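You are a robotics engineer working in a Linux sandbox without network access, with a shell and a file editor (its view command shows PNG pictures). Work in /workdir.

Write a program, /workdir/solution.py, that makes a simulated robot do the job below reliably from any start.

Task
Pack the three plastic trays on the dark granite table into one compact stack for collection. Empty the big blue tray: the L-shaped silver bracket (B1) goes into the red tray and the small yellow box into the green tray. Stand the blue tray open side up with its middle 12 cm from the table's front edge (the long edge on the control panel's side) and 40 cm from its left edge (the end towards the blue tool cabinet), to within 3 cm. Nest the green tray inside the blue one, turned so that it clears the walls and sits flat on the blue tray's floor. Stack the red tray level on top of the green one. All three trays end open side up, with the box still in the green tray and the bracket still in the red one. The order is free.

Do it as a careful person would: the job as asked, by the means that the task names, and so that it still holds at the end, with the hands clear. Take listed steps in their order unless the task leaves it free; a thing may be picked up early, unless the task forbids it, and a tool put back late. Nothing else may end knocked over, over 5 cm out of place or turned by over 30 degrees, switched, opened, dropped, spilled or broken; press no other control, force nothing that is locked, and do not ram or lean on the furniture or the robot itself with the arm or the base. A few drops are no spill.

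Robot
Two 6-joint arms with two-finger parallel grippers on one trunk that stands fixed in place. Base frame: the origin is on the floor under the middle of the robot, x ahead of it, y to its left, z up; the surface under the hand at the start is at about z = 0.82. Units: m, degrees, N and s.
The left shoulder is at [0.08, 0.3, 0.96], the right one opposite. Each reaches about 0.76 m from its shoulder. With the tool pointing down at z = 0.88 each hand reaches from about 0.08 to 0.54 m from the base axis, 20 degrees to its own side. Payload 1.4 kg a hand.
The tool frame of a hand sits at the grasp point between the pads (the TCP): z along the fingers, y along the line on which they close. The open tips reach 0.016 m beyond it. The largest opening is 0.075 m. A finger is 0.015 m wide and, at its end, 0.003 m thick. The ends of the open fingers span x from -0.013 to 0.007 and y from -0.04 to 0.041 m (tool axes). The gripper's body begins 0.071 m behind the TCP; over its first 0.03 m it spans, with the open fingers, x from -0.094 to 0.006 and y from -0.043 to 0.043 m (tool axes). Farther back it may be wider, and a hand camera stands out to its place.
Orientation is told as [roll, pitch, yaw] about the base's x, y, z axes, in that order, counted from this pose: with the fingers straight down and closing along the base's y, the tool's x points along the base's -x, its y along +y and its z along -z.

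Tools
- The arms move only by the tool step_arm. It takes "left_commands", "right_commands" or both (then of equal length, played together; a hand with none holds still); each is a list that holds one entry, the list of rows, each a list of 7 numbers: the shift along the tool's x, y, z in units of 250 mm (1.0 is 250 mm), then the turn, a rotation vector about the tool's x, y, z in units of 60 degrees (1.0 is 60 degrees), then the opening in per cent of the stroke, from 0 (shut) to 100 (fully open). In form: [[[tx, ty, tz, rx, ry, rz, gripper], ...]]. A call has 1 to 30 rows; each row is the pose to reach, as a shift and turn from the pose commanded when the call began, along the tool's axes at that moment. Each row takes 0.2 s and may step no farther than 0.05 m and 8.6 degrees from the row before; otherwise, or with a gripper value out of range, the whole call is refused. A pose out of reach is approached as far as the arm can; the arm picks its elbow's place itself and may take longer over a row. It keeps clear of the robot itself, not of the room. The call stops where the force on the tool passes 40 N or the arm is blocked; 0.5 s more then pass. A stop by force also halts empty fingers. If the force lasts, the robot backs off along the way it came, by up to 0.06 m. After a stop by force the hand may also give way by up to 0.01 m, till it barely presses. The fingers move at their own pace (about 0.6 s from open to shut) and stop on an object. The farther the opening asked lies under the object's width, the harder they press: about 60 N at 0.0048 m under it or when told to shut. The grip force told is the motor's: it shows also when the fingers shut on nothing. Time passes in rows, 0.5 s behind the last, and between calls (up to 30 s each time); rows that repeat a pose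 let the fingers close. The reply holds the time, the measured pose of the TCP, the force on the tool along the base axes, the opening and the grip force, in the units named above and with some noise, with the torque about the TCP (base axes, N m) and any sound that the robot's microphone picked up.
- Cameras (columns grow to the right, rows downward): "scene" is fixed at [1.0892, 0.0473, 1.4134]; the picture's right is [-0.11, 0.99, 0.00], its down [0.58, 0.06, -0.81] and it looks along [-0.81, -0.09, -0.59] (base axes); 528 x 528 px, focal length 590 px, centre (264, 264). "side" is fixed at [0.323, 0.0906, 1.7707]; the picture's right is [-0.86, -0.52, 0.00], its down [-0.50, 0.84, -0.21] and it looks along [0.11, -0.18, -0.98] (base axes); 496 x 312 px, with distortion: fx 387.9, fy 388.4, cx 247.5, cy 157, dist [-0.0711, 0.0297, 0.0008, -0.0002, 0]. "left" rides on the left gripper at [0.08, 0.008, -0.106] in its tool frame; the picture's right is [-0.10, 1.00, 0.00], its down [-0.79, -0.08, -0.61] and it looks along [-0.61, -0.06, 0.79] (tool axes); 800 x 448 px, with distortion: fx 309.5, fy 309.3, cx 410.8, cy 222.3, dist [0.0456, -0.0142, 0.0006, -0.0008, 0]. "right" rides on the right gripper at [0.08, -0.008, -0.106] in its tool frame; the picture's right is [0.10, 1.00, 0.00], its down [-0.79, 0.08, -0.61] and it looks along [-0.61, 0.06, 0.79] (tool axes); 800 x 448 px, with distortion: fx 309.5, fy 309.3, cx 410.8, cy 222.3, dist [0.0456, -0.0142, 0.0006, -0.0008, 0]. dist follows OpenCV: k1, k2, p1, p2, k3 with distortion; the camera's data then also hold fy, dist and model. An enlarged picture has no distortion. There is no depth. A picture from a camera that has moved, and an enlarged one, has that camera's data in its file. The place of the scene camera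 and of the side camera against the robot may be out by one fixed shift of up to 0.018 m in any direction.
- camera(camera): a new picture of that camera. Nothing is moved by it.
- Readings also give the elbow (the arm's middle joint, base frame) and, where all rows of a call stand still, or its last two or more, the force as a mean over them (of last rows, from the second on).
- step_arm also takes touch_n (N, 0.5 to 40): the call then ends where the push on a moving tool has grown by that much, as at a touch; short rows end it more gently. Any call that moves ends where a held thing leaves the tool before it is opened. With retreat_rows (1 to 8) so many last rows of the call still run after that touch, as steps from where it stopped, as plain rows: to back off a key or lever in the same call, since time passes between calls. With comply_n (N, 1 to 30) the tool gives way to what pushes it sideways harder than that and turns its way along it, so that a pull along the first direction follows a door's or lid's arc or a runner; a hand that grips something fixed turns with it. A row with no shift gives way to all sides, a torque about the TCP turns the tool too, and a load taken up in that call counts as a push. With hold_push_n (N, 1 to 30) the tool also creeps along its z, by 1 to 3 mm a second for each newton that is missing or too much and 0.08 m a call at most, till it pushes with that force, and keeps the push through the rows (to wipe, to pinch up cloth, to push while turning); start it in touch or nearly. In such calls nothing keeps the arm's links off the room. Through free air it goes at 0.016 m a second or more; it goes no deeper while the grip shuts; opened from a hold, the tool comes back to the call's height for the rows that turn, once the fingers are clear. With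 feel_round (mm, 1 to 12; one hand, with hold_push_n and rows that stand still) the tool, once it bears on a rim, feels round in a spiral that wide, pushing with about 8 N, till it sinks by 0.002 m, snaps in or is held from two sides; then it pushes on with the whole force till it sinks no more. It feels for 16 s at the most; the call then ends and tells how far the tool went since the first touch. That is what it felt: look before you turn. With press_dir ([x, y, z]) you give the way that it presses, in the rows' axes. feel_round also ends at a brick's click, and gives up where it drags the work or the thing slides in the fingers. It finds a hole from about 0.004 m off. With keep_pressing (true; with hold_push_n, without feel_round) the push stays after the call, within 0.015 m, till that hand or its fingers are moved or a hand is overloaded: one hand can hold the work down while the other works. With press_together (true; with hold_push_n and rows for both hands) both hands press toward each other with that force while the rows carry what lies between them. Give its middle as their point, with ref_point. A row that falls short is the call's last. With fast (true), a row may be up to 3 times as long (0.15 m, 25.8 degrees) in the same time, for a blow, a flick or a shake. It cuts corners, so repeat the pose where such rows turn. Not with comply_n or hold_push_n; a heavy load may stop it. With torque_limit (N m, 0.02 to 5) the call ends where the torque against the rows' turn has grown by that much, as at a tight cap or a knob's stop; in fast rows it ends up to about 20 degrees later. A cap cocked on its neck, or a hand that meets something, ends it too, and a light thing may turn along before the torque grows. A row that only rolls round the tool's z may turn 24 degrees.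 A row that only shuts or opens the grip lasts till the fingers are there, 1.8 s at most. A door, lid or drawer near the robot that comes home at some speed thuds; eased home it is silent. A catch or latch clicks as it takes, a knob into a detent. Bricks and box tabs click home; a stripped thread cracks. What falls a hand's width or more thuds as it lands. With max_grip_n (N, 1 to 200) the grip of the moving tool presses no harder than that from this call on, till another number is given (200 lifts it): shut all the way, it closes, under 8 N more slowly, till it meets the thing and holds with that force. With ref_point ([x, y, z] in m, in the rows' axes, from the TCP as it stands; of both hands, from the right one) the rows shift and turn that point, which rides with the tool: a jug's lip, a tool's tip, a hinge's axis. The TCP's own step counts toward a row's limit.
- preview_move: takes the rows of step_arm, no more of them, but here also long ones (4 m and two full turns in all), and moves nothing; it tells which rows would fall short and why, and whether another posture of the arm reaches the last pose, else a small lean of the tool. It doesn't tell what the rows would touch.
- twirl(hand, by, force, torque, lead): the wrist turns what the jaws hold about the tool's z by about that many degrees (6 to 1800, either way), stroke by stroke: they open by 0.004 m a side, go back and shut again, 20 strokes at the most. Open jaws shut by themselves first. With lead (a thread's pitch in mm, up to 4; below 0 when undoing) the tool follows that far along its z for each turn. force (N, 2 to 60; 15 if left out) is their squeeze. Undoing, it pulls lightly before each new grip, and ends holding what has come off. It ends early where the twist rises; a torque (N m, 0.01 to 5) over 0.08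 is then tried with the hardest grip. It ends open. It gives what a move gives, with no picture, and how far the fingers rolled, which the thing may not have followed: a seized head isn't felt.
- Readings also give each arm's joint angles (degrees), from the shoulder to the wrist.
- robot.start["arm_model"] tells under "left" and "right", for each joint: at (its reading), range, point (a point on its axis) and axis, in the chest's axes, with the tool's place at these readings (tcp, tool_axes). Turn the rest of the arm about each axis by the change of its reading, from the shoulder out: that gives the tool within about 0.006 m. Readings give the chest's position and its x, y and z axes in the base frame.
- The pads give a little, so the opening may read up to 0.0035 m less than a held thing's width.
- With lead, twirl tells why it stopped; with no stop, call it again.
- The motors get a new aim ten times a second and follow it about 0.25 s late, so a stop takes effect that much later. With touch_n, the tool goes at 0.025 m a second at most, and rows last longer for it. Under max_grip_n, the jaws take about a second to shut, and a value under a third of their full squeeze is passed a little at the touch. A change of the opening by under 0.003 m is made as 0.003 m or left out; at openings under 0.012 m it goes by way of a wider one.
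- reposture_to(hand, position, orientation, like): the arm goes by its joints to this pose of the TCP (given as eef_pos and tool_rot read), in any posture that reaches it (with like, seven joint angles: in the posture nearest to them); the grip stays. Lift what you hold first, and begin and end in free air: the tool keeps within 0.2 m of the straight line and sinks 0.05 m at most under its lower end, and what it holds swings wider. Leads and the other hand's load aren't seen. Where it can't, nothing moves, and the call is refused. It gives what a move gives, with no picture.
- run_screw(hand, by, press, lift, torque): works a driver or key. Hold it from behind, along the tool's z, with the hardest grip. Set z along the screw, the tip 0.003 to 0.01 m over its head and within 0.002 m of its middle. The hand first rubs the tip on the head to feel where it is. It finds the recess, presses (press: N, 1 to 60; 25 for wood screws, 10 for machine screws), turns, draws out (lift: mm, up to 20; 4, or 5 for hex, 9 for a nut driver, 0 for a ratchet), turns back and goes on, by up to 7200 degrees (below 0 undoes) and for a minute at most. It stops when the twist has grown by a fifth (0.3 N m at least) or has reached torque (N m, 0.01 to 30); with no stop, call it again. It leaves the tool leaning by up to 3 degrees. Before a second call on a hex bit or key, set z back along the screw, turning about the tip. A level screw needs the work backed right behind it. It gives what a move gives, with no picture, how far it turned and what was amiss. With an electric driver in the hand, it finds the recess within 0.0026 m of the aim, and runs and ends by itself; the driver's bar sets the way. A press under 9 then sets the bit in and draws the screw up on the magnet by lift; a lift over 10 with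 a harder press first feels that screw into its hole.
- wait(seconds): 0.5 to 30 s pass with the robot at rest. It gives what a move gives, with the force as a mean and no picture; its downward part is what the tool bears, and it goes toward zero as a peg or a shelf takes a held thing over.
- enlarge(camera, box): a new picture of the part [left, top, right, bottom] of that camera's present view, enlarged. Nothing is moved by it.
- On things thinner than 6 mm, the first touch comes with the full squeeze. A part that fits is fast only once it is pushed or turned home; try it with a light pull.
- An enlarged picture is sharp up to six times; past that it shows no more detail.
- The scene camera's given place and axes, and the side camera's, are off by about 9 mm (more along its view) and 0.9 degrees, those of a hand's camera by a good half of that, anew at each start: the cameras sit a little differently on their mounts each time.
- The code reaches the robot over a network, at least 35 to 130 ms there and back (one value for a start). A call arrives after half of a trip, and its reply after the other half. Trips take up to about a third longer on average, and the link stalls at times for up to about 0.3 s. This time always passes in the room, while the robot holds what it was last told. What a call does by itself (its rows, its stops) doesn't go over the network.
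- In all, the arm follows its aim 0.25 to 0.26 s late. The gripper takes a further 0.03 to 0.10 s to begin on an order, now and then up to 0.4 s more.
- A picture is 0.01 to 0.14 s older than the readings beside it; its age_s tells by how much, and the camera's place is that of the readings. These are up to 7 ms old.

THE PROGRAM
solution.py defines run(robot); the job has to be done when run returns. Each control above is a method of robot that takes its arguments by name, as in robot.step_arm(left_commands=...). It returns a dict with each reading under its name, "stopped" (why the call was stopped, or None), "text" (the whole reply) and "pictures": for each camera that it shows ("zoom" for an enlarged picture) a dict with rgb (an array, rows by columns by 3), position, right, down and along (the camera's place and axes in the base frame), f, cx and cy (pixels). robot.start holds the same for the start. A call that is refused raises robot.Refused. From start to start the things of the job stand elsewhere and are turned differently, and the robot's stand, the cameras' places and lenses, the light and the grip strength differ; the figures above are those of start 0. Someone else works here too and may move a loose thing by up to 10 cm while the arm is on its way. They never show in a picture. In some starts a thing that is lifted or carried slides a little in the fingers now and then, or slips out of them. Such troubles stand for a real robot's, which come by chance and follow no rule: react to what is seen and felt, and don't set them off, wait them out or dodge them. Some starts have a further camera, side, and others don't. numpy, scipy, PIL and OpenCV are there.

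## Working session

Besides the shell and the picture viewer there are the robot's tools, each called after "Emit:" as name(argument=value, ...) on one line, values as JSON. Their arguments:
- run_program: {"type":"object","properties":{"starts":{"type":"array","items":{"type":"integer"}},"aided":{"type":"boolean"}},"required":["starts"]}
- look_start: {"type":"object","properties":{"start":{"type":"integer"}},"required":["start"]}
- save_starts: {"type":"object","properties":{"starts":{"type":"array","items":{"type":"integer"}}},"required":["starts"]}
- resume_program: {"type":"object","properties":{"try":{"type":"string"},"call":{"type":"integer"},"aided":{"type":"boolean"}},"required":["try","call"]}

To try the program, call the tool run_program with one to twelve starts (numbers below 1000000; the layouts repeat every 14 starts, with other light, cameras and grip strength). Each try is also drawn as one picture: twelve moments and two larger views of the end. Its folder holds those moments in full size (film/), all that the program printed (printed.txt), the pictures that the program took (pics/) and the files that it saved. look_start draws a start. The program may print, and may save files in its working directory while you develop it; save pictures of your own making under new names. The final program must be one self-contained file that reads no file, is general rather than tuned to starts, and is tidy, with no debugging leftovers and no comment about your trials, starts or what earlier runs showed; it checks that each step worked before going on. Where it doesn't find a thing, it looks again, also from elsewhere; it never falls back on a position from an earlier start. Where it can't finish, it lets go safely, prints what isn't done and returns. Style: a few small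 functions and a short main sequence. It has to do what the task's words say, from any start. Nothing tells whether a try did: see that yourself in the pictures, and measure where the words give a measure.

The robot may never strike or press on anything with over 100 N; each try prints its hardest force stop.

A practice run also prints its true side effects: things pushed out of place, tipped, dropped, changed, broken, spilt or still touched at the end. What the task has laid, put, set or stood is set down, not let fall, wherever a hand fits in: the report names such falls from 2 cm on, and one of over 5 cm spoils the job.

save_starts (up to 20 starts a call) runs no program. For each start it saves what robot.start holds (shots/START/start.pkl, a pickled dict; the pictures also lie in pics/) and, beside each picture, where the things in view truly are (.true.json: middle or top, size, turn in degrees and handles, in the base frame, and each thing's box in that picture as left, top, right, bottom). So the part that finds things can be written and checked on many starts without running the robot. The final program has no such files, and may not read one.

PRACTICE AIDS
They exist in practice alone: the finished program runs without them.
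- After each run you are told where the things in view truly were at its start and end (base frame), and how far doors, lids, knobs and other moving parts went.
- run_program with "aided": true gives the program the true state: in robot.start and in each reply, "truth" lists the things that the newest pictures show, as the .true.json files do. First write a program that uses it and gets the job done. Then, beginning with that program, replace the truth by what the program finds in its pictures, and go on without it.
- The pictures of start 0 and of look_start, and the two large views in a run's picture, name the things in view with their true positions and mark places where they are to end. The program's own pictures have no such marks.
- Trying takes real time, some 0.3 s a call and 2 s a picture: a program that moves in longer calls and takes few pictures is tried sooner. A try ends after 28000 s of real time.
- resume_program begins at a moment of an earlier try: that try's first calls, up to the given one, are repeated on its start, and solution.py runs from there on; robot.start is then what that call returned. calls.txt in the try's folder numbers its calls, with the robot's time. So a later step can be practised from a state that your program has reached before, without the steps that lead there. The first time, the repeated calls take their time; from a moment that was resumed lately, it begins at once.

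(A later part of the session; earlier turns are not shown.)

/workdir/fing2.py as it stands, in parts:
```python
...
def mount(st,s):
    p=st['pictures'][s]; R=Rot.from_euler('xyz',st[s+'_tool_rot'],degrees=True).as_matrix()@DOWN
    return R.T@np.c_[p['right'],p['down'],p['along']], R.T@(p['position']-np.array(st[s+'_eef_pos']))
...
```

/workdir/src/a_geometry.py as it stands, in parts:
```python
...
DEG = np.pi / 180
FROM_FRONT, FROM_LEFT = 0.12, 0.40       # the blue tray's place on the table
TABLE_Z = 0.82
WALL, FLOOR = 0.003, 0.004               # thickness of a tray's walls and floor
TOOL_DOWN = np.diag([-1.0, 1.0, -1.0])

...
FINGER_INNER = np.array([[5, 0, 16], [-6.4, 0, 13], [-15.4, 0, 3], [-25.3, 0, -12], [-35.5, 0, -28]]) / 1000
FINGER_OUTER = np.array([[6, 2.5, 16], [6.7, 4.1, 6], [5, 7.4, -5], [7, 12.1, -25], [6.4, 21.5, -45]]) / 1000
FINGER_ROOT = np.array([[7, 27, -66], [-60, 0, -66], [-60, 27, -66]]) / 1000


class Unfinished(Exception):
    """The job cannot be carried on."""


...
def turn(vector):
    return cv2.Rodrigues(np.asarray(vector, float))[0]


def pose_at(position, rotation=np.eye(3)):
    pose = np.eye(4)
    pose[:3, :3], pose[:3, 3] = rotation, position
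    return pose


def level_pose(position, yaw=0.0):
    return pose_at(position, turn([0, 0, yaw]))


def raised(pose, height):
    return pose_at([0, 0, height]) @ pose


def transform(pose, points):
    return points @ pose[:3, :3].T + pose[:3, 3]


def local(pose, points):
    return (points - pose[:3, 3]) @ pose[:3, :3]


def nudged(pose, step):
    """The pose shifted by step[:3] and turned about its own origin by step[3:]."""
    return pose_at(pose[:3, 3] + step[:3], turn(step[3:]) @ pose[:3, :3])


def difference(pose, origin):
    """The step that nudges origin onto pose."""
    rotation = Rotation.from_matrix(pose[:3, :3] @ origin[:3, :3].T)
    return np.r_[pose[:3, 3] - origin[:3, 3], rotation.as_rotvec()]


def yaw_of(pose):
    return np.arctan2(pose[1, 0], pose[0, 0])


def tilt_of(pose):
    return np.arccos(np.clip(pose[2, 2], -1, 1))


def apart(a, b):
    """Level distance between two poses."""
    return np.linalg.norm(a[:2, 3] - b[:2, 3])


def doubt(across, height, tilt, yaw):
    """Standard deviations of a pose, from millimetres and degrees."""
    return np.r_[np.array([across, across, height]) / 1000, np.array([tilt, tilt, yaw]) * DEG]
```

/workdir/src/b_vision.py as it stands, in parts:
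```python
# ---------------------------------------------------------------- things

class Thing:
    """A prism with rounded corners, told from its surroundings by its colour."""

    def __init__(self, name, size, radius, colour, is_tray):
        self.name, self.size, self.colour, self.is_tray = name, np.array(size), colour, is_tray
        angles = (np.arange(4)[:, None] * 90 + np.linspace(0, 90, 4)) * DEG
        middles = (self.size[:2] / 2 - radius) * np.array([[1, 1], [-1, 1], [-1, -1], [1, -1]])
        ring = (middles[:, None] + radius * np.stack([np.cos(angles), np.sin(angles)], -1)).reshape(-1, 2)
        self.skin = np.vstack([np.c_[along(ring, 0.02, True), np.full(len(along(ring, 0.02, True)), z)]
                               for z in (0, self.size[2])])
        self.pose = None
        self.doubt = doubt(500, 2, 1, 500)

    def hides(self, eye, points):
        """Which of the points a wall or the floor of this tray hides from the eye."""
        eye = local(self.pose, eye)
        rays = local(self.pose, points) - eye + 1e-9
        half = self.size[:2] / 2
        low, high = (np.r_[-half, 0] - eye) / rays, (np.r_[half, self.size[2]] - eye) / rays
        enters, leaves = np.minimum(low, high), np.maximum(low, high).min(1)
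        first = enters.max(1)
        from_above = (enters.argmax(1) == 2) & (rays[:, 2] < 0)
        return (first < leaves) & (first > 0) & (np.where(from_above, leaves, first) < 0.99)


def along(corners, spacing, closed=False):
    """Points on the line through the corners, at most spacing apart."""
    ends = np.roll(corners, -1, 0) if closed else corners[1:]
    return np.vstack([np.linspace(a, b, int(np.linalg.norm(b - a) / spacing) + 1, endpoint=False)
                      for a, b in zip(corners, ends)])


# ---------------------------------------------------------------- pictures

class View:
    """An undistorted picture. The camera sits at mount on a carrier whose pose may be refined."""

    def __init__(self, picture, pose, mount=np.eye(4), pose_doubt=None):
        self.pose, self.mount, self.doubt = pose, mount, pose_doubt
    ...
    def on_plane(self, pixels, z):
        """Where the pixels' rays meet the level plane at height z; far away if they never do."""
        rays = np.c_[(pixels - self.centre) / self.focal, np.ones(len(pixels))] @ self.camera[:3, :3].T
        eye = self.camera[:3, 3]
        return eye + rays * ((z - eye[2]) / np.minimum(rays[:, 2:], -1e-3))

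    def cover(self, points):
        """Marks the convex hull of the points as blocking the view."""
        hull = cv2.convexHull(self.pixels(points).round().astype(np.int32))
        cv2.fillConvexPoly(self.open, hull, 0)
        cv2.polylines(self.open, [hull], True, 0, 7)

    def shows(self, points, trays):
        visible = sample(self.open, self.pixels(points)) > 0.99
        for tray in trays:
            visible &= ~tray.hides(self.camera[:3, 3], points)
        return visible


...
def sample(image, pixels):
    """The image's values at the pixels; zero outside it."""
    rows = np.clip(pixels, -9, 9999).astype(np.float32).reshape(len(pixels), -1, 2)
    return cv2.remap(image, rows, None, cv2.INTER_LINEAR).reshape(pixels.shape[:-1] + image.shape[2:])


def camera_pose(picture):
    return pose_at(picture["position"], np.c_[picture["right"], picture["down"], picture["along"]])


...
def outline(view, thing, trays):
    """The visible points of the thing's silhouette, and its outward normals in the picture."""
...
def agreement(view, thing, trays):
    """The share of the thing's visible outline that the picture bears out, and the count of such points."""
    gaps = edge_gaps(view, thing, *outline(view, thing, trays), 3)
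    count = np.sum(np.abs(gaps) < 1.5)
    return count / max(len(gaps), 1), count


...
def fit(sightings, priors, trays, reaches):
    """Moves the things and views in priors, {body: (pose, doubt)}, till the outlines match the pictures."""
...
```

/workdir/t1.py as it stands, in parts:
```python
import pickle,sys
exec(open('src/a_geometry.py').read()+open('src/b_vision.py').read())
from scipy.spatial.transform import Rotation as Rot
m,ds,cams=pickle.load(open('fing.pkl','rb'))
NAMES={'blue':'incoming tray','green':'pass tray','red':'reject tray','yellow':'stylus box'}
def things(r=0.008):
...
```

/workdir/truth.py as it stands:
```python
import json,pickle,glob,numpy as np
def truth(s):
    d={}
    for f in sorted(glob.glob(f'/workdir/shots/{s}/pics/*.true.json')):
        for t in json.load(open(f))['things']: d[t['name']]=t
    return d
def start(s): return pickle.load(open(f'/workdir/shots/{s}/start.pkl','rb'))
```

View /workdir/m.png

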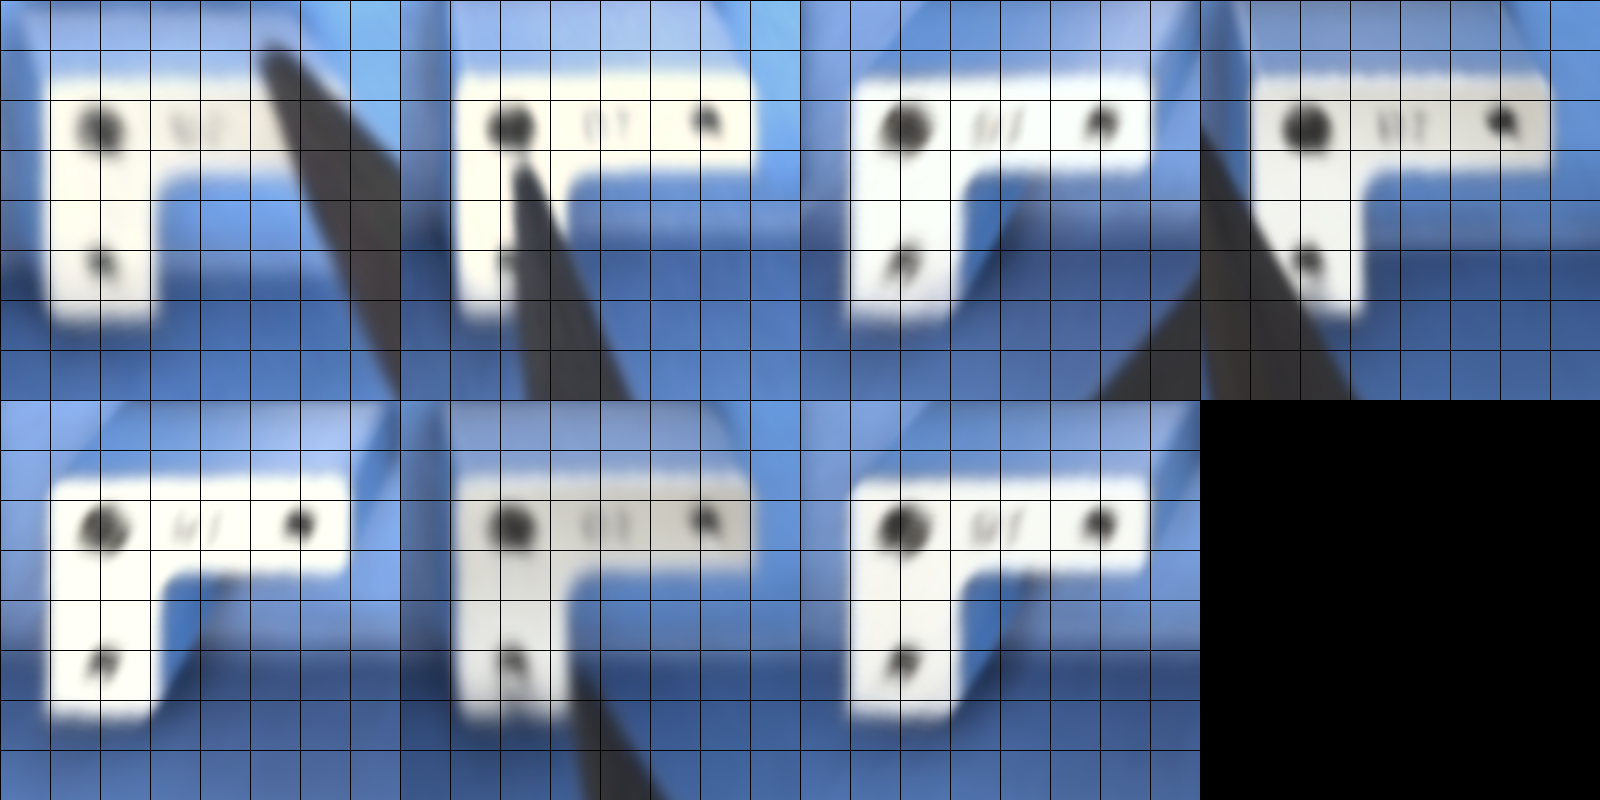

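```bash
cd /workdir/src; python3 - <<'E'
s=open('b_vision.py').read()
i=s.index('# ---------------------------------------------------------------- pictures')
things='''# ---------------------------------------------------------------- things

class Thing:
    """Something to be moved. holds lists (x, y, tool yaw, width, cost) of the ways to pinch it."""

    def __init__(self, name, colour, size, contour, holds, is_tray=False):
        self.name, self.colour, self.size, self.is_tray = name, colour, np.array(size), is_tray
        self.contour, self.holds = contour, holds
        ring = along(contour, 0.02, True)
        self.skin = np.vstack([at_height(ring - 0.0007 * np.sign(ring), 0), at_height(ring, size[2])])
        self.solid = at_height(along(contour, 0.003, True) if is_tray else filling(contour), size[2])
        self.pose = None       # None until it is found
        self.base = None       # the tray that it is in or on
        self.flat = False      # known to rest level on its base or on the table

    @property
    def top(self):
        return transform(self.pose, self.skin)[:, 2].max()

    def rides_on(self, other):
        return self.base is not None and (self.base is other or self.base.rides_on(other))

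    def hides(self, eye, points):
        """Which of the points a wall or the floor of this tray hides from the eye."""
        eye = local(self.pose, eye)
        rays = local(self.pose, points) - eye + 1e-9
        half = self.size[:2] / 2
        low, high = (np.r_[-half, 0] - eye) / rays, (np.r_[half, self.size[2]] - eye) / rays
        enters, leaves = np.minimum(low, high), np.maximum(low, high).min(1)
        first = enters.max(1)
        from_above = (enters.argmax(1) == 2) & (rays[:, 2] < 0)
        return (first < leaves) & (first > 0) & (np.where(from_above, leaves, first) < 0.99)


def make_tray(colour, length, width, height):
    x, y = (length - WALL) / 2, (width - WALL) / 2
    holds = []
    for side, share in itertools.product((1, -1), (0, 0.3, -0.3, 0.55, -0.55)):
        cost = 10 * share ** 2
        holds += [(side * x, share * y, 90 * DEG, WALL, cost), (share * x, side * y, 0, WALL, cost)]
    return Thing(colour + " tray", colour, (length, width, height), rounded(length, width, 0.008), holds, True)


def make_box():
    holds = [(0, 0, 0, 0.022, 0), (0.015, 0, 0, 0.022, 2), (-0.015, 0, 0, 0.022, 2), (0, 0, 90 * DEG, 0.06, 5)]
    return Thing("yellow box", "yellow", (0.06, 0.022, 0.015), rounded(0.059, 0.021, 0.003), holds)


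def make_bracket():
    holds = [(-0.012, 0.017, 90 * DEG, 0.022, 0), (0.017, -0.008, 0, 0.018, 0),
             (-0.012, 0.006, 0, 0.046, 2), (0.007, -0.008, 90 * DEG, 0.06, 5)]
    return Thing("bracket", None, (0.06, 0.046, 0.015), BRACKET_CONTOUR, holds)


def rounded(length, width, radius):
    angles = (np.arange(4)[:, None] * 90 + np.linspace(0, 90, 4)) * DEG
    middles = (np.array([length, width]) / 2 - radius) * np.array([[1, 1], [-1, 1], [-1, -1], [1, -1]])
    return (middles[:, None] + radius * np.stack([np.cos(angles), np.sin(angles)], -1)).reshape(-1, 2)


def filling(contour):
    """Points on the contour and within it."""
    polygon = contour.astype(np.float32)
    inner = [point for point in grid(0.04, 0.004).reshape(-1, 2) if cv2.pointPolygonTest(polygon, point, False) > 0]
    return np.vstack([along(contour, 0.003, True), inner])


def along(corners, spacing, closed=False):
    """Points on the line through the corners, at most spacing apart."""
    ends = np.roll(corners, -1, 0) if closed else corners[1:]
    return np.vstack([np.linspace(a, b, int(np.linalg.norm(b - a) / spacing) + 1, endpoint=False)
                      for a, b in zip(corners, ends)])


def grid(half, spacing):
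    ticks = np.arange(-round(half / spacing), round(half / spacing) + 1) * spacing
    return np.stack(np.meshgrid(ticks, ticks), -1)


def at_height(points, z):
    return np.concatenate([points, np.full(points.shape[:-1] + (1,), z)], -1)


def overlap(thing, pose, other, margin):
    """Whether the thing, seen from above at this pose, comes within margin of the other."""
    a = transform(pose, thing.skin + margin * np.sign(thing.skin) * [1, 1, 0])
    hulls = [cv2.convexHull(np.float32(1000 * points[:, :2])) for points in (a, transform(other.pose, other.skin))]
    return cv2.intersectConvexConvex(*hulls)[0] > 0


'''
s=things+s[i:]
s+='''def follow(view, thing, trays, start, spread):
    """Fits one thing from the pose start on. Returns a score, zero if the picture doesn't bear the fit out."""
    thing.pose = start
    fit([(view, thing)], {thing: (start, spread)}, trays, WIDE_FIT)
    share, count = agreement(view, thing, trays)
    return count * share ** 3 if share > 0.55 and count > 25 else 0


def patches(view, thing, near, radius):
    """Places on the plane of the pose near, within radius of it, where the thing's colour shows."""
    mask = np.uint8((view.colours[thing.colour] > 1) & (view.open > 0.99))
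    _, _, stats, middles = cv2.connectedComponentsWithStats(mask)
    areas, places = stats[1:, cv2.CC_STAT_AREA], view.on_plane(middles[1:], near[2, 3] + thing.size[2] / 2)
    close = (np.linalg.norm(places[:, :2] - near[:2, 3], axis=1) < radius) & (areas > 40)
    return at_height(places[close][np.argsort(-areas[close])[:3], :2], near[2, 3])


def find_outline(view, thing, trays, near, radius, spread):
    """Moves the thing to where the picture shows it, trying near first. Says whether it was found."""
    known = thing.pose
    tried = [(1.1 * follow(view, thing, trays, near, spread), thing.pose)]
    if not tried[0][0] or agreement(view, thing, trays)[0] < 0.8:
        for place, yaw in itertools.product(patches(view, thing, near, radius), np.arange(0, 180, 30) * DEG):
            score = follow(view, thing, trays, level_pose(place, yaw_of(near) + yaw), spread)
            tried.append((score, thing.pose))
    score, pose = max(tried, key=lambda entry: entry[0])
    thing.pose = pose if score else known
    return score > 0


# ---------------------------------------------------------------- the bracket, the fingers, the table

def bracket_pattern(yaw):
    """The bracket's top face in millimetre pixels, bright with dark holes, and a mask round it."""
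    def pixels(points):
        return np.int32(np.round((points @ turn([0, 0, yaw])[:2, :2].T * 1000 + 46) * 16))
    face = cv2.fillPoly(np.zeros((93, 93), np.uint8), [pixels(BRACKET_CONTOUR)], 255, cv2.LINE_AA, 4)
    mask = cv2.dilate(np.uint8(face > 127), cv2.getStructuringElement(cv2.MORPH_ELLIPSE, (11, 11)))
    for x, y, radius in BRACKET_HOLES:
        cv2.circle(face, pixels(np.array([x, y])), int(radius * 16000), 0, -1, cv2.LINE_AA, 4)
    return cv2.GaussianBlur(np.float32(face), (0, 0), 1.2), np.float32(mask)


def match_bracket(view, trays, near, radius, yaws):
    """The best correlation of the bracket's top face with the picture round the pose near, and its pose."""
    points = transform(near, at_height(grid(radius + 0.046, 0.001), 0.015))
    seen = np.float32(view.shows(points.reshape(-1, 3), trays).reshape(points.shape[:2])
                      if radius < 0.02 else sample(view.open, view.pixels(points)) > 0.99)
    white = seen * sample(view.image.min(2), view.pixels(points)) / 255
    best = 0, near
    for yaw in yaws:
        face, mask = bracket_pattern(yaw)
        face = face * mask / 255

        def total(image, kernel):
            return cv2.matchTemplate(image, kernel, cv2.TM_CCORR)
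        count = total(seen, mask) + 1
        mean_white, mean_face = total(white, mask) / count, total(seen, face) / count
        spread_white = np.maximum(total(white ** 2, mask) / count - mean_white ** 2, 0.002)
        spread_face = np.maximum(total(seen, face ** 2) / count - mean_face ** 2, 0.05)
        score = (total(white, face) / count - mean_white * mean_face) / np.sqrt(spread_white * spread_face)
        _, peak, _, place = cv2.minMaxLoc(score * np.minimum(count / mask.sum() / 0.75, 1))
        if peak > best[0]:
            best = peak, near @ level_pose(np.r_[np.array(place) / 1000 - radius, 0], yaw)
    return best


def find_bracket(view, bracket, trays, near, radius):
    """Moves the bracket to where the picture shows it, trying near first. Says whether it was found."""
    fine = np.arange(-10, 11, 2) * DEG
    score, pose = match_bracket(view, trays, near, 0.012, fine)
    if score < 0.75:
        _, rough = match_bracket(view, trays, near, radius, np.arange(0, 360, 12) * DEG)
        score, pose = max((score, pose), match_bracket(view, trays, rough, 0.012, fine), key=lambda entry: entry[0])
    if score > 0.68:
        bracket.pose = pose
    return score > 0.68


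def both_fingers(points, gap):
    return [(points + [0, gap / 2, 0]) * [1, side, 1] for side in (1, -1)]


def true_mount(views, gap):
    """A hand camera's mount, shifted till the fingers' outline lies on the edges in its pictures."""
    view = views[0]
    line = along(np.vstack([FINGER_INNER[::-1], FINGER_OUTER]), 0.003)
    fingers = [local(view.mount, finger) for finger in both_fingers(line, gap)]
    steps = np.vstack([np.gradient(finger[:, :2] / finger[:, 2:], axis=0) for finger in fingers])
    normals = steps[:, ::-1] * [1, -1] / np.linalg.norm(steps, axis=1, keepdims=True)
    shift = np.zeros(3)
    for spacing, blur in ((0.0013, 1.3), (0.0002, 0.5)):
        shifts = shift + spacing * np.array(list(itertools.product(range(-10, 11), repeat=3))) * [1, 1, 2]
        points = np.vstack(fingers) - shifts[:, None]
        pixels = points[..., :2] / points[..., 2:] * view.focal + view.centre
        score = 0
        for each in views:
            image = cv2.GaussianBlur(np.log(each.image.mean(2) + 20), (0, 0), blur)
            slope = sample(np.dstack(np.gradient(image)[::-1]), pixels)
            score += np.tanh(np.abs((slope * normals).sum(-1)) / 0.08).mean(1)
        shift = shifts[np.argmax(score)]
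    return view.mount @ pose_at(shift)


def table_edge(view, trays, start, span, turns):
    """The first long straight edge met on the table's plane along the x axis of the pose start.

    Returns a pose on it, with x pointing off the table, or None. span is the stretch of y looked at.
    """
    image = np.log(view.image.mean(2) + 20)
    outward, sideways = np.arange(0, 0.45, 0.001), np.arange(*span, 0.003)
    plane = at_height(np.stack(np.meshgrid(outward, sideways), -1), 0)
    scores = []
    for yaw in turns:
        points = transform(start @ level_pose([0, 0, 0], yaw), plane)
        seen = view.shows(points.reshape(-1, 3), trays).reshape(points.shape[:2])
        seen = cv2.erode(np.uint8(seen), np.ones((3, 11)))
        slope = np.gradient(cv2.blur(sample(image, view.pixels(points)), (1, 7)), axis=1)
        scores.append((seen * np.tanh(np.abs(slope) / 0.03) ** 2).sum(0) / np.maximum(seen.sum(0), 60))
    best = np.max(scores, 0)
    if best.max() < 0.45:
        return None
    first = np.argmax(best > max(0.45, 0.7 * best.max()))
    first += np.argmax(best[first:first + 8])
    return start @ level_pose([0, 0, 0], turns[np.argmax(scores, 0)[first]]) @ pose_at([outward[first], 0, 0])


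'''
s=s.replace('''    rows = np.clip(pixels, -9, 9999).astype(np.float32).reshape(len(pixels), -1, 2)
    return cv2.remap(image, rows, None, cv2.INTER_LINEAR).reshape(pixels.shape[:-1] + image.shape[2:])
''','''    flat = np.clip(pixels, -9, 9999).astype(np.float32).reshape(-1, 2)
    rows = np.resize(flat, (len(flat) // 256 + 1, 256, 2))
    values = cv2.remap(image, rows, None, cv2.INTER_LINEAR).reshape((-1,) + image.shape[2:])
    return values[:len(flat)].reshape(pixels.shape[:-1] + image.shape[2:])
''')
open('b_vision.py','w').write(s)
a=open('a_geometry.py').read()
a=a.replace('''

class Unfinished''','''
# The bracket's top face about its centre of mass, and its holes (x, y, radius).
BRACKET_CONTOUR = np.array([[-23, -17], [37, -17], [37, 1], [-1, 1], [-1, 29], [-23, 29]]) / 1000
BRACKET_HOLES = np.array([[-12, -8, 5], [27, -9, 3], [-12, 18, 3]]) / 1000

# How many pixels each round of a fit searches to either side of an outline.
WIDE_FIT = (50, 40, 25, 15, 8, 5, 3, 3)
CLOSE_FIT = (8, 8, 5, 3, 3)


class Unfinished''')
open('a_geometry.py','w').write(a)
E
cat > c_hand.py <<'E'
# ---------------------------------------------------------------- the hands

def heading(tool):
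    """The tool's yaw: zero with the fingers closing along the base's y."""
    return np.arctan2(-tool[0, 1], tool[1, 1])


def tool_pose(position, yaw, pitch):
    """Fingers down, turned by yaw and leaning forward by pitch."""
    return pose_at(position, turn([0, 0, yaw]) @ turn([0, -pitch, 0]) @ TOOL_DOWN)


def between(start, end, share, pivot):
    """A tool pose on the way: the pivot (tool frame) goes straight and the wrist never turns the long way."""
    yaws = heading(start), heading(end)
    leans = [turn([0, 0, -yaw]) @ pose[:3, :3] for yaw, pose in zip(yaws, (start, end))]
    lean = turn(share * Rotation.from_matrix(leans[1] @ leans[0].T).as_rotvec()) @ leans[0]
    rotation = turn([0, 0, yaws[0] + share * (yaws[1] - yaws[0])]) @ lean
    middle = (1 - share) * transform(start, pivot) + share * transform(end, pivot)
    return pose_at(middle - rotation @ pivot, rotation)


class Arm:
    """The kinematics of one arm, from the robot's own model."""

    def __init__(self, model, chest):
        turning = np.any(model["axis"], axis=1)
        self.rest = np.radians(model["at"])[turning]
        self.limits = (np.radians(model["range"])[turning] + [4 * DEG, -4 * DEG]).T
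        self.axes, self.points = np.array(model["axis"])[turning], np.array(model["point"])[turning] + chest
        self.tool = pose_at(np.add(model["tcp"], chest), np.transpose(model["tool_axes"]))

    def forward(self, joints):
        """The tool's pose and its Jacobian."""
        link, axes, points = np.eye(4), [], []
        for axis, point, angle in zip(self.axes, self.points, joints - self.rest):
            axes.append(link[:3, :3] @ axis)
            points.append(transform(link, point))
            rotation = turn(axis * angle)
            link = link @ pose_at(point - rotation @ point, rotation)
        tool = link @ self.tool
        return tool, np.c_[np.cross(axes, tool[:3, 3] - points), axes].T

    def reaches(self, pose, spare):
        """Whether the tool gets to the pose, and spare farther out from the shoulder."""
        outward = (pose[:3, 3] - self.points[0]) * [1, 1, 0]
        pose = pose_at(spare * outward / np.linalg.norm(outward)) @ pose
        if np.cos(heading(pose) - np.arctan2(outward[1], outward[0])) < np.cos(125 * DEG):
            return False
        joints, weights, last = self.rest, np.array([1, 1, 1, 0.2, 0.2, 0.2]), np.inf
        for _ in range(30):
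            tool, jacobian = self.forward(joints)
            gap, jacobian = weights * difference(pose, tool), weights[:, None] * jacobian
            size = np.linalg.norm(gap)
            if size < 0.001 or size > 0.97 * last:
                break
            step = jacobian.T @ np.linalg.solve(jacobian @ jacobian.T + 2e-4 * np.eye(6), gap)
            joints, last = np.clip(joints + step / max(1, 2 * np.abs(step).max()), *self.limits), size
        return size < 0.001


class Hand:
    """One hand. Its true pose is its reading nudged by error, which each of its pictures renews."""

    def __init__(self, robot, side):
        self.robot, self.side, self.sign = robot, side, 1 if side == "left" else -1
        self.arm = Arm(robot.start["arm_model"][side], robot.start["chest position"])
        self.error, self.doubt = np.zeros(6), doubt(5, 5, 4, 4)
        self.opening, self.held, self.in_hand = STROKE, None, None
        self.read(robot.start)
        self.mount = self.told_mount = np.linalg.inv(self.reading) @ camera_pose(robot.start["pictures"][side])
        self.home = tool_pose([0.36, self.sign * 0.37, 1.03], -self.sign * 35 * DEG, 15 * DEG)

    def read(self, reply):
        rotation = Rotation.from_euler("xyz", reply[self.side + "_tool_rot"], degrees=True).as_matrix()
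        self.reading = pose_at(reply[self.side + "_eef_pos"], rotation @ TOOL_DOWN)
        self.gap = reply[self.side + "_finger_gap"]

    @property
    def pose(self):
        return nudged(self.reading, self.error)

    def reaches(self, pose, spare=0.0):
        return self.arm.reaches(nudged(pose, -self.error), spare)

    def play(self, steps, **options):
        """Runs rows of (shift, turn) in the tool's axes. Says whether they ran to their end."""
        percent = float(np.clip(100 * self.opening / STROKE, 0, 100))
        rows = [[*map(float, np.r_[step[:3] / 0.25, step[3:] / (60 * DEG)]), percent] for step in steps]
        reply = self.robot.step_arm(**{self.side + "_commands": [rows]}, **options)
        self.read(reply)
        return not reply["stopped"]

    def move(self, target, stride=0.025):
        """Eases to the target at about stride a row. Says whether it went unhindered."""
        start = self.pose
        pivot = self.in_hand[:3, 3] if self.held else np.zeros(3)
        way = [between(start, target, share, pivot) for share in np.linspace(0, 1, 9)]
        lengths = np.array([difference(b, a) for a, b in zip(way, way[1:])]).reshape(8, 2, 3)
        count = int(8 * (np.linalg.norm(lengths, axis=2) / [stride, min(5, 250 * stride) * DEG]).max()) + 1
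        if count > 28:
            return self.move(way[4], stride) and self.move(target, stride)
        shares = np.linspace(0, 1, count + 1)[1:]
        shares = np.r_[shares ** 2 * (3 - 2 * shares), 1]
        poses = [np.linalg.inv(start) @ between(start, target, share, pivot) for share in shares]
        steps = [difference(pose, np.eye(4)) for pose in poses]
        # A shift is the same in the true and in the read base frame, but the tool's axes are not.
        to_read = self.reading[:3, :3].T @ start[:3, :3]
        return self.play([np.r_[to_read @ step[:3], to_read @ step[3:]] for step in steps])

    def settle(self, target, within, stride=0.012):
        """Moves to the target and makes up for what the soft joints leave over."""
        for _ in range(3):
            if not self.move(target, stride):
                return False
            if np.linalg.norm(difference(target, self.pose)[:3]) < within:
                break
        return True

    def grip(self, opening, force=200):
        self.opening = opening
        self.play([np.zeros(6)] * 2, max_grip_n=force)

    def view(self, picture=None):
        """The hand camera's picture, with the parts that the gripper hides marked."""
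        picture = picture or self.robot.camera(camera=self.side)["pictures"][self.side]
        self.reading = camera_pose(picture) @ np.linalg.inv(self.told_mount)
        view = View(picture, self.pose, self.mount, self.doubt)
        tips, roots = np.vstack([FINGER_INNER[:4], FINGER_OUTER[:3]]), np.vstack([FINGER_INNER[2:], FINGER_OUTER[2:]])
        for part in both_fingers(tips, self.gap) + both_fingers(np.vstack([roots, FINGER_ROOT]), self.gap) + [PALM]:
            view.cover(transform(self.pose, part))
        return view

    def parts(self, opening):
        """Points on the fingers and under the camera, in the tool frame."""
        depths = np.linspace(-0.045, 0.016, 21)
        far, thick = (np.interp(depths, line[::-1, 2], line[::-1, axis])
                      for line, axis in ((FINGER_INNER, 0), (FINGER_OUTER, 1)))
        finger = np.array([(x, y, z) for z, end, t in zip(depths, far, thick)
                           for x in np.arange(0.007, end - 0.002, -0.004) for y in (0, t)])
        camera = self.mount[:3, 3] + 0.018 * np.array(list(itertools.product((-1, 0, 1), repeat=3)))
        return np.vstack(both_fingers(finger, opening) + [camera])


E
python3 - <<'E'
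a=open('/workdir/src/a_geometry.py').read()
a=a.replace('''[-60, 27, -66]]) / 1000
''','''[-60, 27, -66]]) / 1000
PALM = np.array([[7, -75, -62], [7, 75, -62], [7, 75, -100], [7, -75, -100]]) / 1000
''').replace('''TOOL_DOWN =''','''STROKE = 0.075
TOOL_DOWN =''')
open('/workdir/src/a_geometry.py','w').write(a)
E
cat > d_world.py <<'E'
# ---------------------------------------------------------------- what is where

class World:
    """The five things, the blue tray's place and the cameras that keep track of them."""

    def __init__(self, robot):
        self.robot = robot
        self.hands = Hand(robot, "left"), Hand(robot, "right")
        self.blue = make_tray("blue", 0.19, 0.135, 0.028)
        self.green = make_tray("green", 0.125, 0.11, 0.035)
        self.red = make_tray("red", 0.125, 0.11, 0.035)
        self.box, self.bracket = make_box(), make_bracket()
        self.things = self.blue, self.green, self.red, self.box, self.bracket
        self.place = None
        self.scene_pose = camera_pose(robot.start["pictures"]["scene"])
        self.scene_doubt = doubt(20, 20, 1.5, 1.5)
        self.tray_doubt = 25

    @property
    def known(self):
        return [thing for thing in self.things if thing.pose is not None]

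    @property
    def trays(self):
        return [thing for thing in self.known if thing.is_tray]

    def shift(self, thing, pose, origin=None):
        """Moves a thing, and what rides on it from where they were when it stood at origin."""
        change = pose @ np.linalg.inv(thing.pose if origin is None else origin)
        for rider in self.known:
            if rider.rides_on(thing):
                rider.pose = change @ rider.pose
        thing.pose = pose

    def support(self, thing, pose):
        """The tray that would bear the thing at this pose (None for the table), and the height it gives."""
        options = []
        for tray in self.trays:
            over = np.all(np.abs(local(tray.pose, pose[:3, 3])[:2]) < tray.size[:2] / 2)
            if over and tray is not thing and not tray.rides_on(thing) and thing.size[0] <= tray.size[0]:
                rise = FLOOR if thing.size[0] < tray.size[0] else tray.size[2]
                if not thing.is_tray or tray.pose[2, 3] < pose[2, 3] + 0.01:
                    options.append((tray, tray.pose[2, 3] + rise))
        return min(options or [(None, TABLE_Z)], key=lambda option: abs(option[1] - pose[2, 3]))

    def seat(self, thing):
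        """Notes what a thing rests on, and levels its pose if it lies flat there."""
        thing.base, z = self.support(thing, thing.pose)
        lean = 4 * DEG if thing.is_tray else 10 * DEG
        thing.flat = tilt_of(thing.pose) < lean and abs(thing.pose[2, 3] - z) < 0.006
        if thing.flat:
            thing.pose = level_pose([*thing.pose[:2, 3], z], yaw_of(thing.pose))

    def in_sight(self, view, thing):
        return thing.pose is None or len(outline(view, thing, self.trays)[0]) > 40

    def see_trays(self, view, held):
        """Fits the trays in the picture one by one, then together with the camera. Returns those seen."""
        priors, seen = {view: (view.pose, view.doubt)}, []
        before = {tray: tray.pose for tray in self.trays}
        for tray in self.things[:3]:
            if tray is held or tray.rides_on(held) or not self.in_sight(view, tray):
                continue
            near, radius = (before[tray], 0.2) if tray in before else (level_pose([0.5, 0, TABLE_Z]), 0.55)
            lying = tray.flat or tray not in before
            spread = np.hypot(2 * view.doubt, doubt(30, 2, 1, 30) if lying else doubt(30, 15, 15, 30))
            if find_outline(view, tray, self.trays, near, radius, spread):
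                seen.append(tray)
                step = np.abs(difference(tray.pose, near))
                if not lying:
                    priors[tray] = tray.pose, spread
                elif tray not in before or max(step[:2]) > 0.012 + self.tray_doubt / 400 or step[5] > 12 * DEG:
                    priors[tray] = level_pose([*tray.pose[:2, 3], near[2, 3]], yaw_of(tray.pose)), doubt(50, 1, 0.3, 20)
                else:
                    priors[tray] = near, doubt(self.tray_doubt, 1, 0.3, 1)
        sightings = [(view, tray) for tray in seen]
        fit(sightings, priors, self.trays, CLOSE_FIT)
        for tray in seen:
            was_flat = tray.flat
            self.seat(tray)
            if tray.flat and not was_flat:
                priors[tray] = tray.pose, doubt(30, 1, 0.3, 5)
                fit(sightings, priors, self.trays, CLOSE_FIT)
        for tray in seen:
            self.seat(tray)
        for thing in self.known:
            if thing not in seen and thing is not held and thing.base in before:
                thing.pose = thing.base.pose @ np.linalg.inv(before[thing.base]) @ thing.pose
        return seen

    def see_item(self, view, item):
        """Looks for the box or the bracket where it was last, or else in the blue tray."""
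        if self.blue.pose is None or not self.in_sight(view, item):
            return False
        near = raised(self.blue.pose, FLOOR) if item.pose is None else item.pose
        for _ in range(2):
            if item is self.bracket:
                found = find_bracket(view, item, self.trays, near, 0.14)
            else:
                spread = doubt(30, 1.5, 1, 30) if item.flat or item.pose is None else doubt(30, 5, 15, 30)
                found = find_outline(view, item, self.trays, near, 0.16, spread)
            if not found:
                return False
            height = item.pose[2, 3]
            self.seat(item)
            if abs(item.pose[2, 3] - height) < 0.002:
                break
            near = item.pose
        return True

    def see(self, view, held=None):
        seen = self.see_trays(view, held)
        items = [item for item in self.things[3:] if item is not held and not item.rides_on(held)]
        return seen + [item for item in items if self.see_item(view, item)]

    def look(self, hand, view=None):
        """Takes a picture with the hand and brings the things and the hand's pose up to date."""
        view, held, seen = view or hand.view(), hand.held, []
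        if held:
            self.shift(held, hand.pose @ hand.in_hand)
            expected = held.pose
            if held.is_tray and follow(view, held, self.trays, expected, doubt(5, 5, 5, 3)):
                hand.in_hand = np.linalg.inv(hand.pose) @ held.pose
                seen.append(held)
            self.shift(held, hand.pose @ hand.in_hand, expected)
        seen += self.see(view, held)
        hand.error = difference(view.pose, hand.reading)
        if held:
            self.shift(held, hand.pose @ hand.in_hand)
        return seen

    def scene_view(self, around=None):
        """The scene camera's picture, enlarged round a pose if one is given."""
        picture = self.robot.start["pictures"]["scene"]
        if around is None:
            picture = self.robot.camera(camera="scene")["pictures"]["scene"]
        else:
            whole = View(picture, self.scene_pose)
            corners = whole.pixels(transform(around, at_height(grid(0.16, 0.16), 0))).reshape(-1, 2)
            box = np.clip([corners.min(0), corners.max(0)], 0, whole.open.shape[::-1]).astype(int)
            if np.diff(box, axis=0).min() > 30:
                picture = self.robot.enlarge(camera="scene", box=box.ravel().tolist())["pictures"]["zoom"]
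            else:
                return self.scene_view()
        return View(picture, self.scene_pose, pose_doubt=self.scene_doubt)


def park(world, hand):
    """Opens nothing; lifts the hand clear of everything and takes it to its own side."""
    clear = max([thing.top for thing in world.known] + [TABLE_Z + 0.035]) + 0.04
    if hand.pose[2, 3] < clear - 0.01:
        hand.move(raised(hand.pose, clear - hand.pose[2, 3]), 0.015)
    hand.opening = STROKE
    if np.linalg.norm(difference(hand.home, hand.pose)[:3]) > 0.03:
        hand.move(hand.home) or hand.move(hand.home)


def survey(world):
    """Finds the things and the blue tray's place, and lines the cameras up with each other."""
    views = []
    for hand in world.hands:
        first = hand.view(world.robot.start["pictures"][hand.side])
        park(world, hand)
        picture = world.robot.camera(camera=hand.side)["pictures"][hand.side]
        hand.mount = true_mount([first, hand.view(picture)], hand.gap)
        views.append(hand.view(picture))
    scene = world.scene_view()
    world.see(scene)
    for hand, view in zip(world.hands, views):
        world.look(hand, view)
        hand.doubt = doubt(4, 4, 1.5, 1.5)
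    sightings = [(view, tray) for view in views + [scene] for tray in world.trays]
    priors = {tray: (tray.pose, doubt(30, 1, 0.3, 5)) for tray in world.trays}
    priors.update({view: (hand.reading, doubt(4, 4, 4, 4)) for hand, view in zip(world.hands, views)})
    priors[scene] = world.scene_pose, world.scene_doubt
    fit(sightings, priors, world.trays, WIDE_FIT + CLOSE_FIT)
    for hand, view in zip(world.hands, views):
        hand.error = difference(view.pose, hand.reading)
    world.scene_pose, world.scene_doubt, world.tray_doubt = scene.pose, doubt(0.5, 0.5, 0.05, 0.05), 3
    scene.doubt = world.scene_doubt
    world.see(scene)
    return scene


def find_place(world, scene):
    """The blue tray's place, from the table's front edge and its left edge."""
    hand, views = world.hands[0], [scene]
    middle = level_pose([*world.blue.pose[:2, 3], TABLE_Z])
    for x, y, yaw in ((0.40, 0.24, 0), (0.42, 0.20, 15), (0.44, 0.28, -25)):
        hand.move(tool_pose([x, y, 1.02], yaw * DEG, 10 * DEG))
        views.append(hand.view())
        world.look(hand, views[-1])
        facing, turns = middle @ level_pose([0, 0, 0], np.pi), np.arange(-8, 8.1, 0.25) * DEG
        front = next((edge for edge in (table_edge(view, world.trays, facing, (-0.3, 0.3), turns) for view in views)
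                      if edge is not None), None)
        if front is None:
            continue
        facing = front @ level_pose([-FROM_FRONT, -0.12, 0], -np.pi / 2)
        left = table_edge(views[-1], world.trays, facing, (-0.1, 0.3), np.arange(-2, 2.1, 0.25) * DEG)
        if left is not None:
            return facing @ pose_at([apart(left, facing) - FROM_LEFT, 0, 0])
    raise Unfinished("the table's edges were not found")


E
cd ..; cat > t3.py <<'E'
exec(''.join(open('src/'+f).read() for f in ('a_geometry.py','b_vision.py','c_hand.py','d_world.py')))
import pickle,time
from truth import *
m,ds,cams=pickle.load(open('fing.pkl','rb'))
class R: pass
for s in range(20):
    r=R(); r.start=start(s); w=World(r); out=[]
    for h in w.hands:
        t=time.time(); M=true_mount([h.view(r.start['pictures'][h.side])],h.gap); t=time.time()-t
        tip=np.array([0,0,.016]); ref=nudged(h.mount,ds[cams.index((s,h.side))])
        out.append(((local(M,tip)-local(ref,tip))*1000).round(1))
    tr=truth(s); v=View(r.start['pictures']['scene'],w.scene_pose,pose_doubt=w.scene_doubt); t=time.time(); seen=w.see(v); t=time.time()-t
    line=''
    for th,n in zip(w.things,('incoming tray','pass tray','reject tray','stylus box','angle bracket')):
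        if th.pose is None: line+=' NONE'; continue
        p=transform(th.pose,np.array([.007,.006,0]) if th is w.bracket else np.zeros(3)); per=360 if th is w.bracket else 180
        line+=' (%d,%d,%d%s)'%(*((p[:2]-tr[n]['centre'][:2])*1000),(yaw_of(th.pose)/DEG-tr[n]['yaw']+per/2)%per-per/2,'' if th.flat else '!')
    middle=level_pose([*w.blue.pose[:2,3],TABLE_Z],np.pi); t2=time.time()
    e=table_edge(v,w.trays,middle,(-.3,.3),np.arange(-8,8.1,.25)*DEG); t2=time.time()-t2
    print(s,*out,line,'edge',None if e is None else round((apart(e,middle)-(tr['incoming tray']['centre'][0]-tr['granite table']['centre'][0]+.61))*1000),'%.1f %.1fs'%(t,t2))
print([h.reaches(h.home,.01) for h in w.hands],[w.hands[0].reaches(tool_pose([x,y,1.02],yaw*DEG,10*DEG),.01) for x,y,yaw in ((0.40, 0.24, 0), (0.42, 0.20, 15), (0.44, 0.28, -25))])
E
python3 t3.py
```

```text
0 [-0.9  0.3  0.2] [-0.6 -0.5  1.1]  (-20,-7,0) (-23,-7,0) (-19,-6,0) (-18,-6,-1) (-17,-7,0) edge -3 0.6 1.8s
1 [-0.8 -0.1  0.4] [-1.   0.   0.2]  (-18,-1,0) (-14,-5,89) (-14,-1,-1) (-17,0,0) (-15,0,0) edge -1 0.6 1.8s
2 [0.2 0.5 0.4] [0.3 1.1 0.5]  (-22,-7,0) (-23,-7,0) (-20,-9,-1) (-21,-8,0) (-20,-9,0) edge -6 0.5 1.9s
3 [ 0.6 -0.4 -0.3] [ 0.6 -0.2 -0.8]  (8,2,0) (5,-4,-1) (13,3,0) (8,0,0) (8,2,0) edge -7 0.6 1.9s
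4 [0.2 0.6 0.4] [ 0.1  0.7 -0.1]  (1,4,0) (5,1,0) (0,5,0) (2,1,0) (3,0,0) edge -8 0.5 2.0s
5 [-0.5  0.1 -0.8] [-0.3  0.1 -0.1]  (-8,9,1) (-4,19,-88) (-15,8,1) (-6,10,0) (-8,10,1) edge -3 0.5 1.9s
6 [ 0.6  0.2 -0.3] [ 0.9 -0.4  0.5]  (-21,-21,0) (-23,-18,0) (-21,-21,0) (-20,-21,0) (-19,-22,0) edge -3 0.5 1.9s
7 [0.1 0.3 4.7] [-0.3  1.2  0.5]  (-22,-7,0) (-26,-8,0) (-19,-6,0) (-22,-7,-1) (-20,-7,0) edge -4 0.5 1.9s
8 [-0.3 -0.8 -0. ] [-0.1 -0.4 -0.3]  (-18,19,0) (-22,19,0) (-16,22,0) (-17,19,-2) (-16,18,0) edge -4 0.6 1.9s
9 [-0.5  0.1  0.2] [-0.9  0.5  0.2]  (-16,-7,0) (-16,-4,0) (-15,-8,0) (-16,-7,0) (-15,-11,0) edge -8 0.6 1.9s
10 [-0.2 -1.  -0.1] [-0.8 -0.7 -0.3]  (-16,15,0) (-15,15,0) (-16,17,0) (-14,15,0) (-14,15,0) edge 0 0.5 1.9s
11 [ 0.4  0.3 -0.4] [0.5 0.5 0.4]  (-13,0,0) (-15,0,0) (-13,0,0) (-12,0,0) (-11,0,0) edge -3 0.6 1.9s
12 [-0.1  0.5  0.3] [0.1 0.8 0.4]  (-42,-26,0) (-43,-23,0) (-41,-29,0) (-40,-25,1) (-40,-27,0) edge -4 0.6 1.9s
13 [ 0.7  1.2 -0.4] [ 0.5  0.6 -0.1]  (-16,-1,0) (-17,-1,0) (-14,-2,0) (-15,-2,0) (-14,-3,0) edge -4 0.6 2.1s
14 [ 0.  -0.1  0. ] [-0.8 -0.   0.4]  (-30,0,0) (-31,0,0) (-30,0,0) (-28,0,0) (-28,-1,0) edge -4 0.6 2.1s
15 [-0.   0.7  0.8] [0.2 1.  0.6]  (-34,-30,0) (-29,-36,-89) (-33,-32,-1) (-33,-30,0) (-32,-31,0) edge 0 0.6 2.0s
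16 [ 0.5 -0.4 -0.3] [-0.5 -0.6 -0.4]  (-23,0,0) (-23,0,0) (-22,0,0) (-22,1,0) (-21,0,0) edge -5 0.6 2.0s
17 [ 0.9  0.1 -0.2] [ 1.4  0.6 -0.4]  (-1,-14,0) (-1,-15,0) (-6,-16,0) (1,-13,0) (0,-13,0) edge -1 0.6 2.0s
18 [ 0.7 -0.1 -0.4] [ 0.4  0.1 -1.4]  (4,-17,0) (8,-18,0) (3,-17,0) (3,-16,1) (6,-15,0) edge -8 0.5 2.0s
19 [ 0.1  0.1 -0.5] [ 0.4 -0.5  0.1]  (-2,19,0) (9,16,-89) (-5,21,0) (-2,17,-2) (-1,18,0) edge -6 0.6 2.0s
[np.True_, np.True_] [np.True_, np.True_, np.True_]
```

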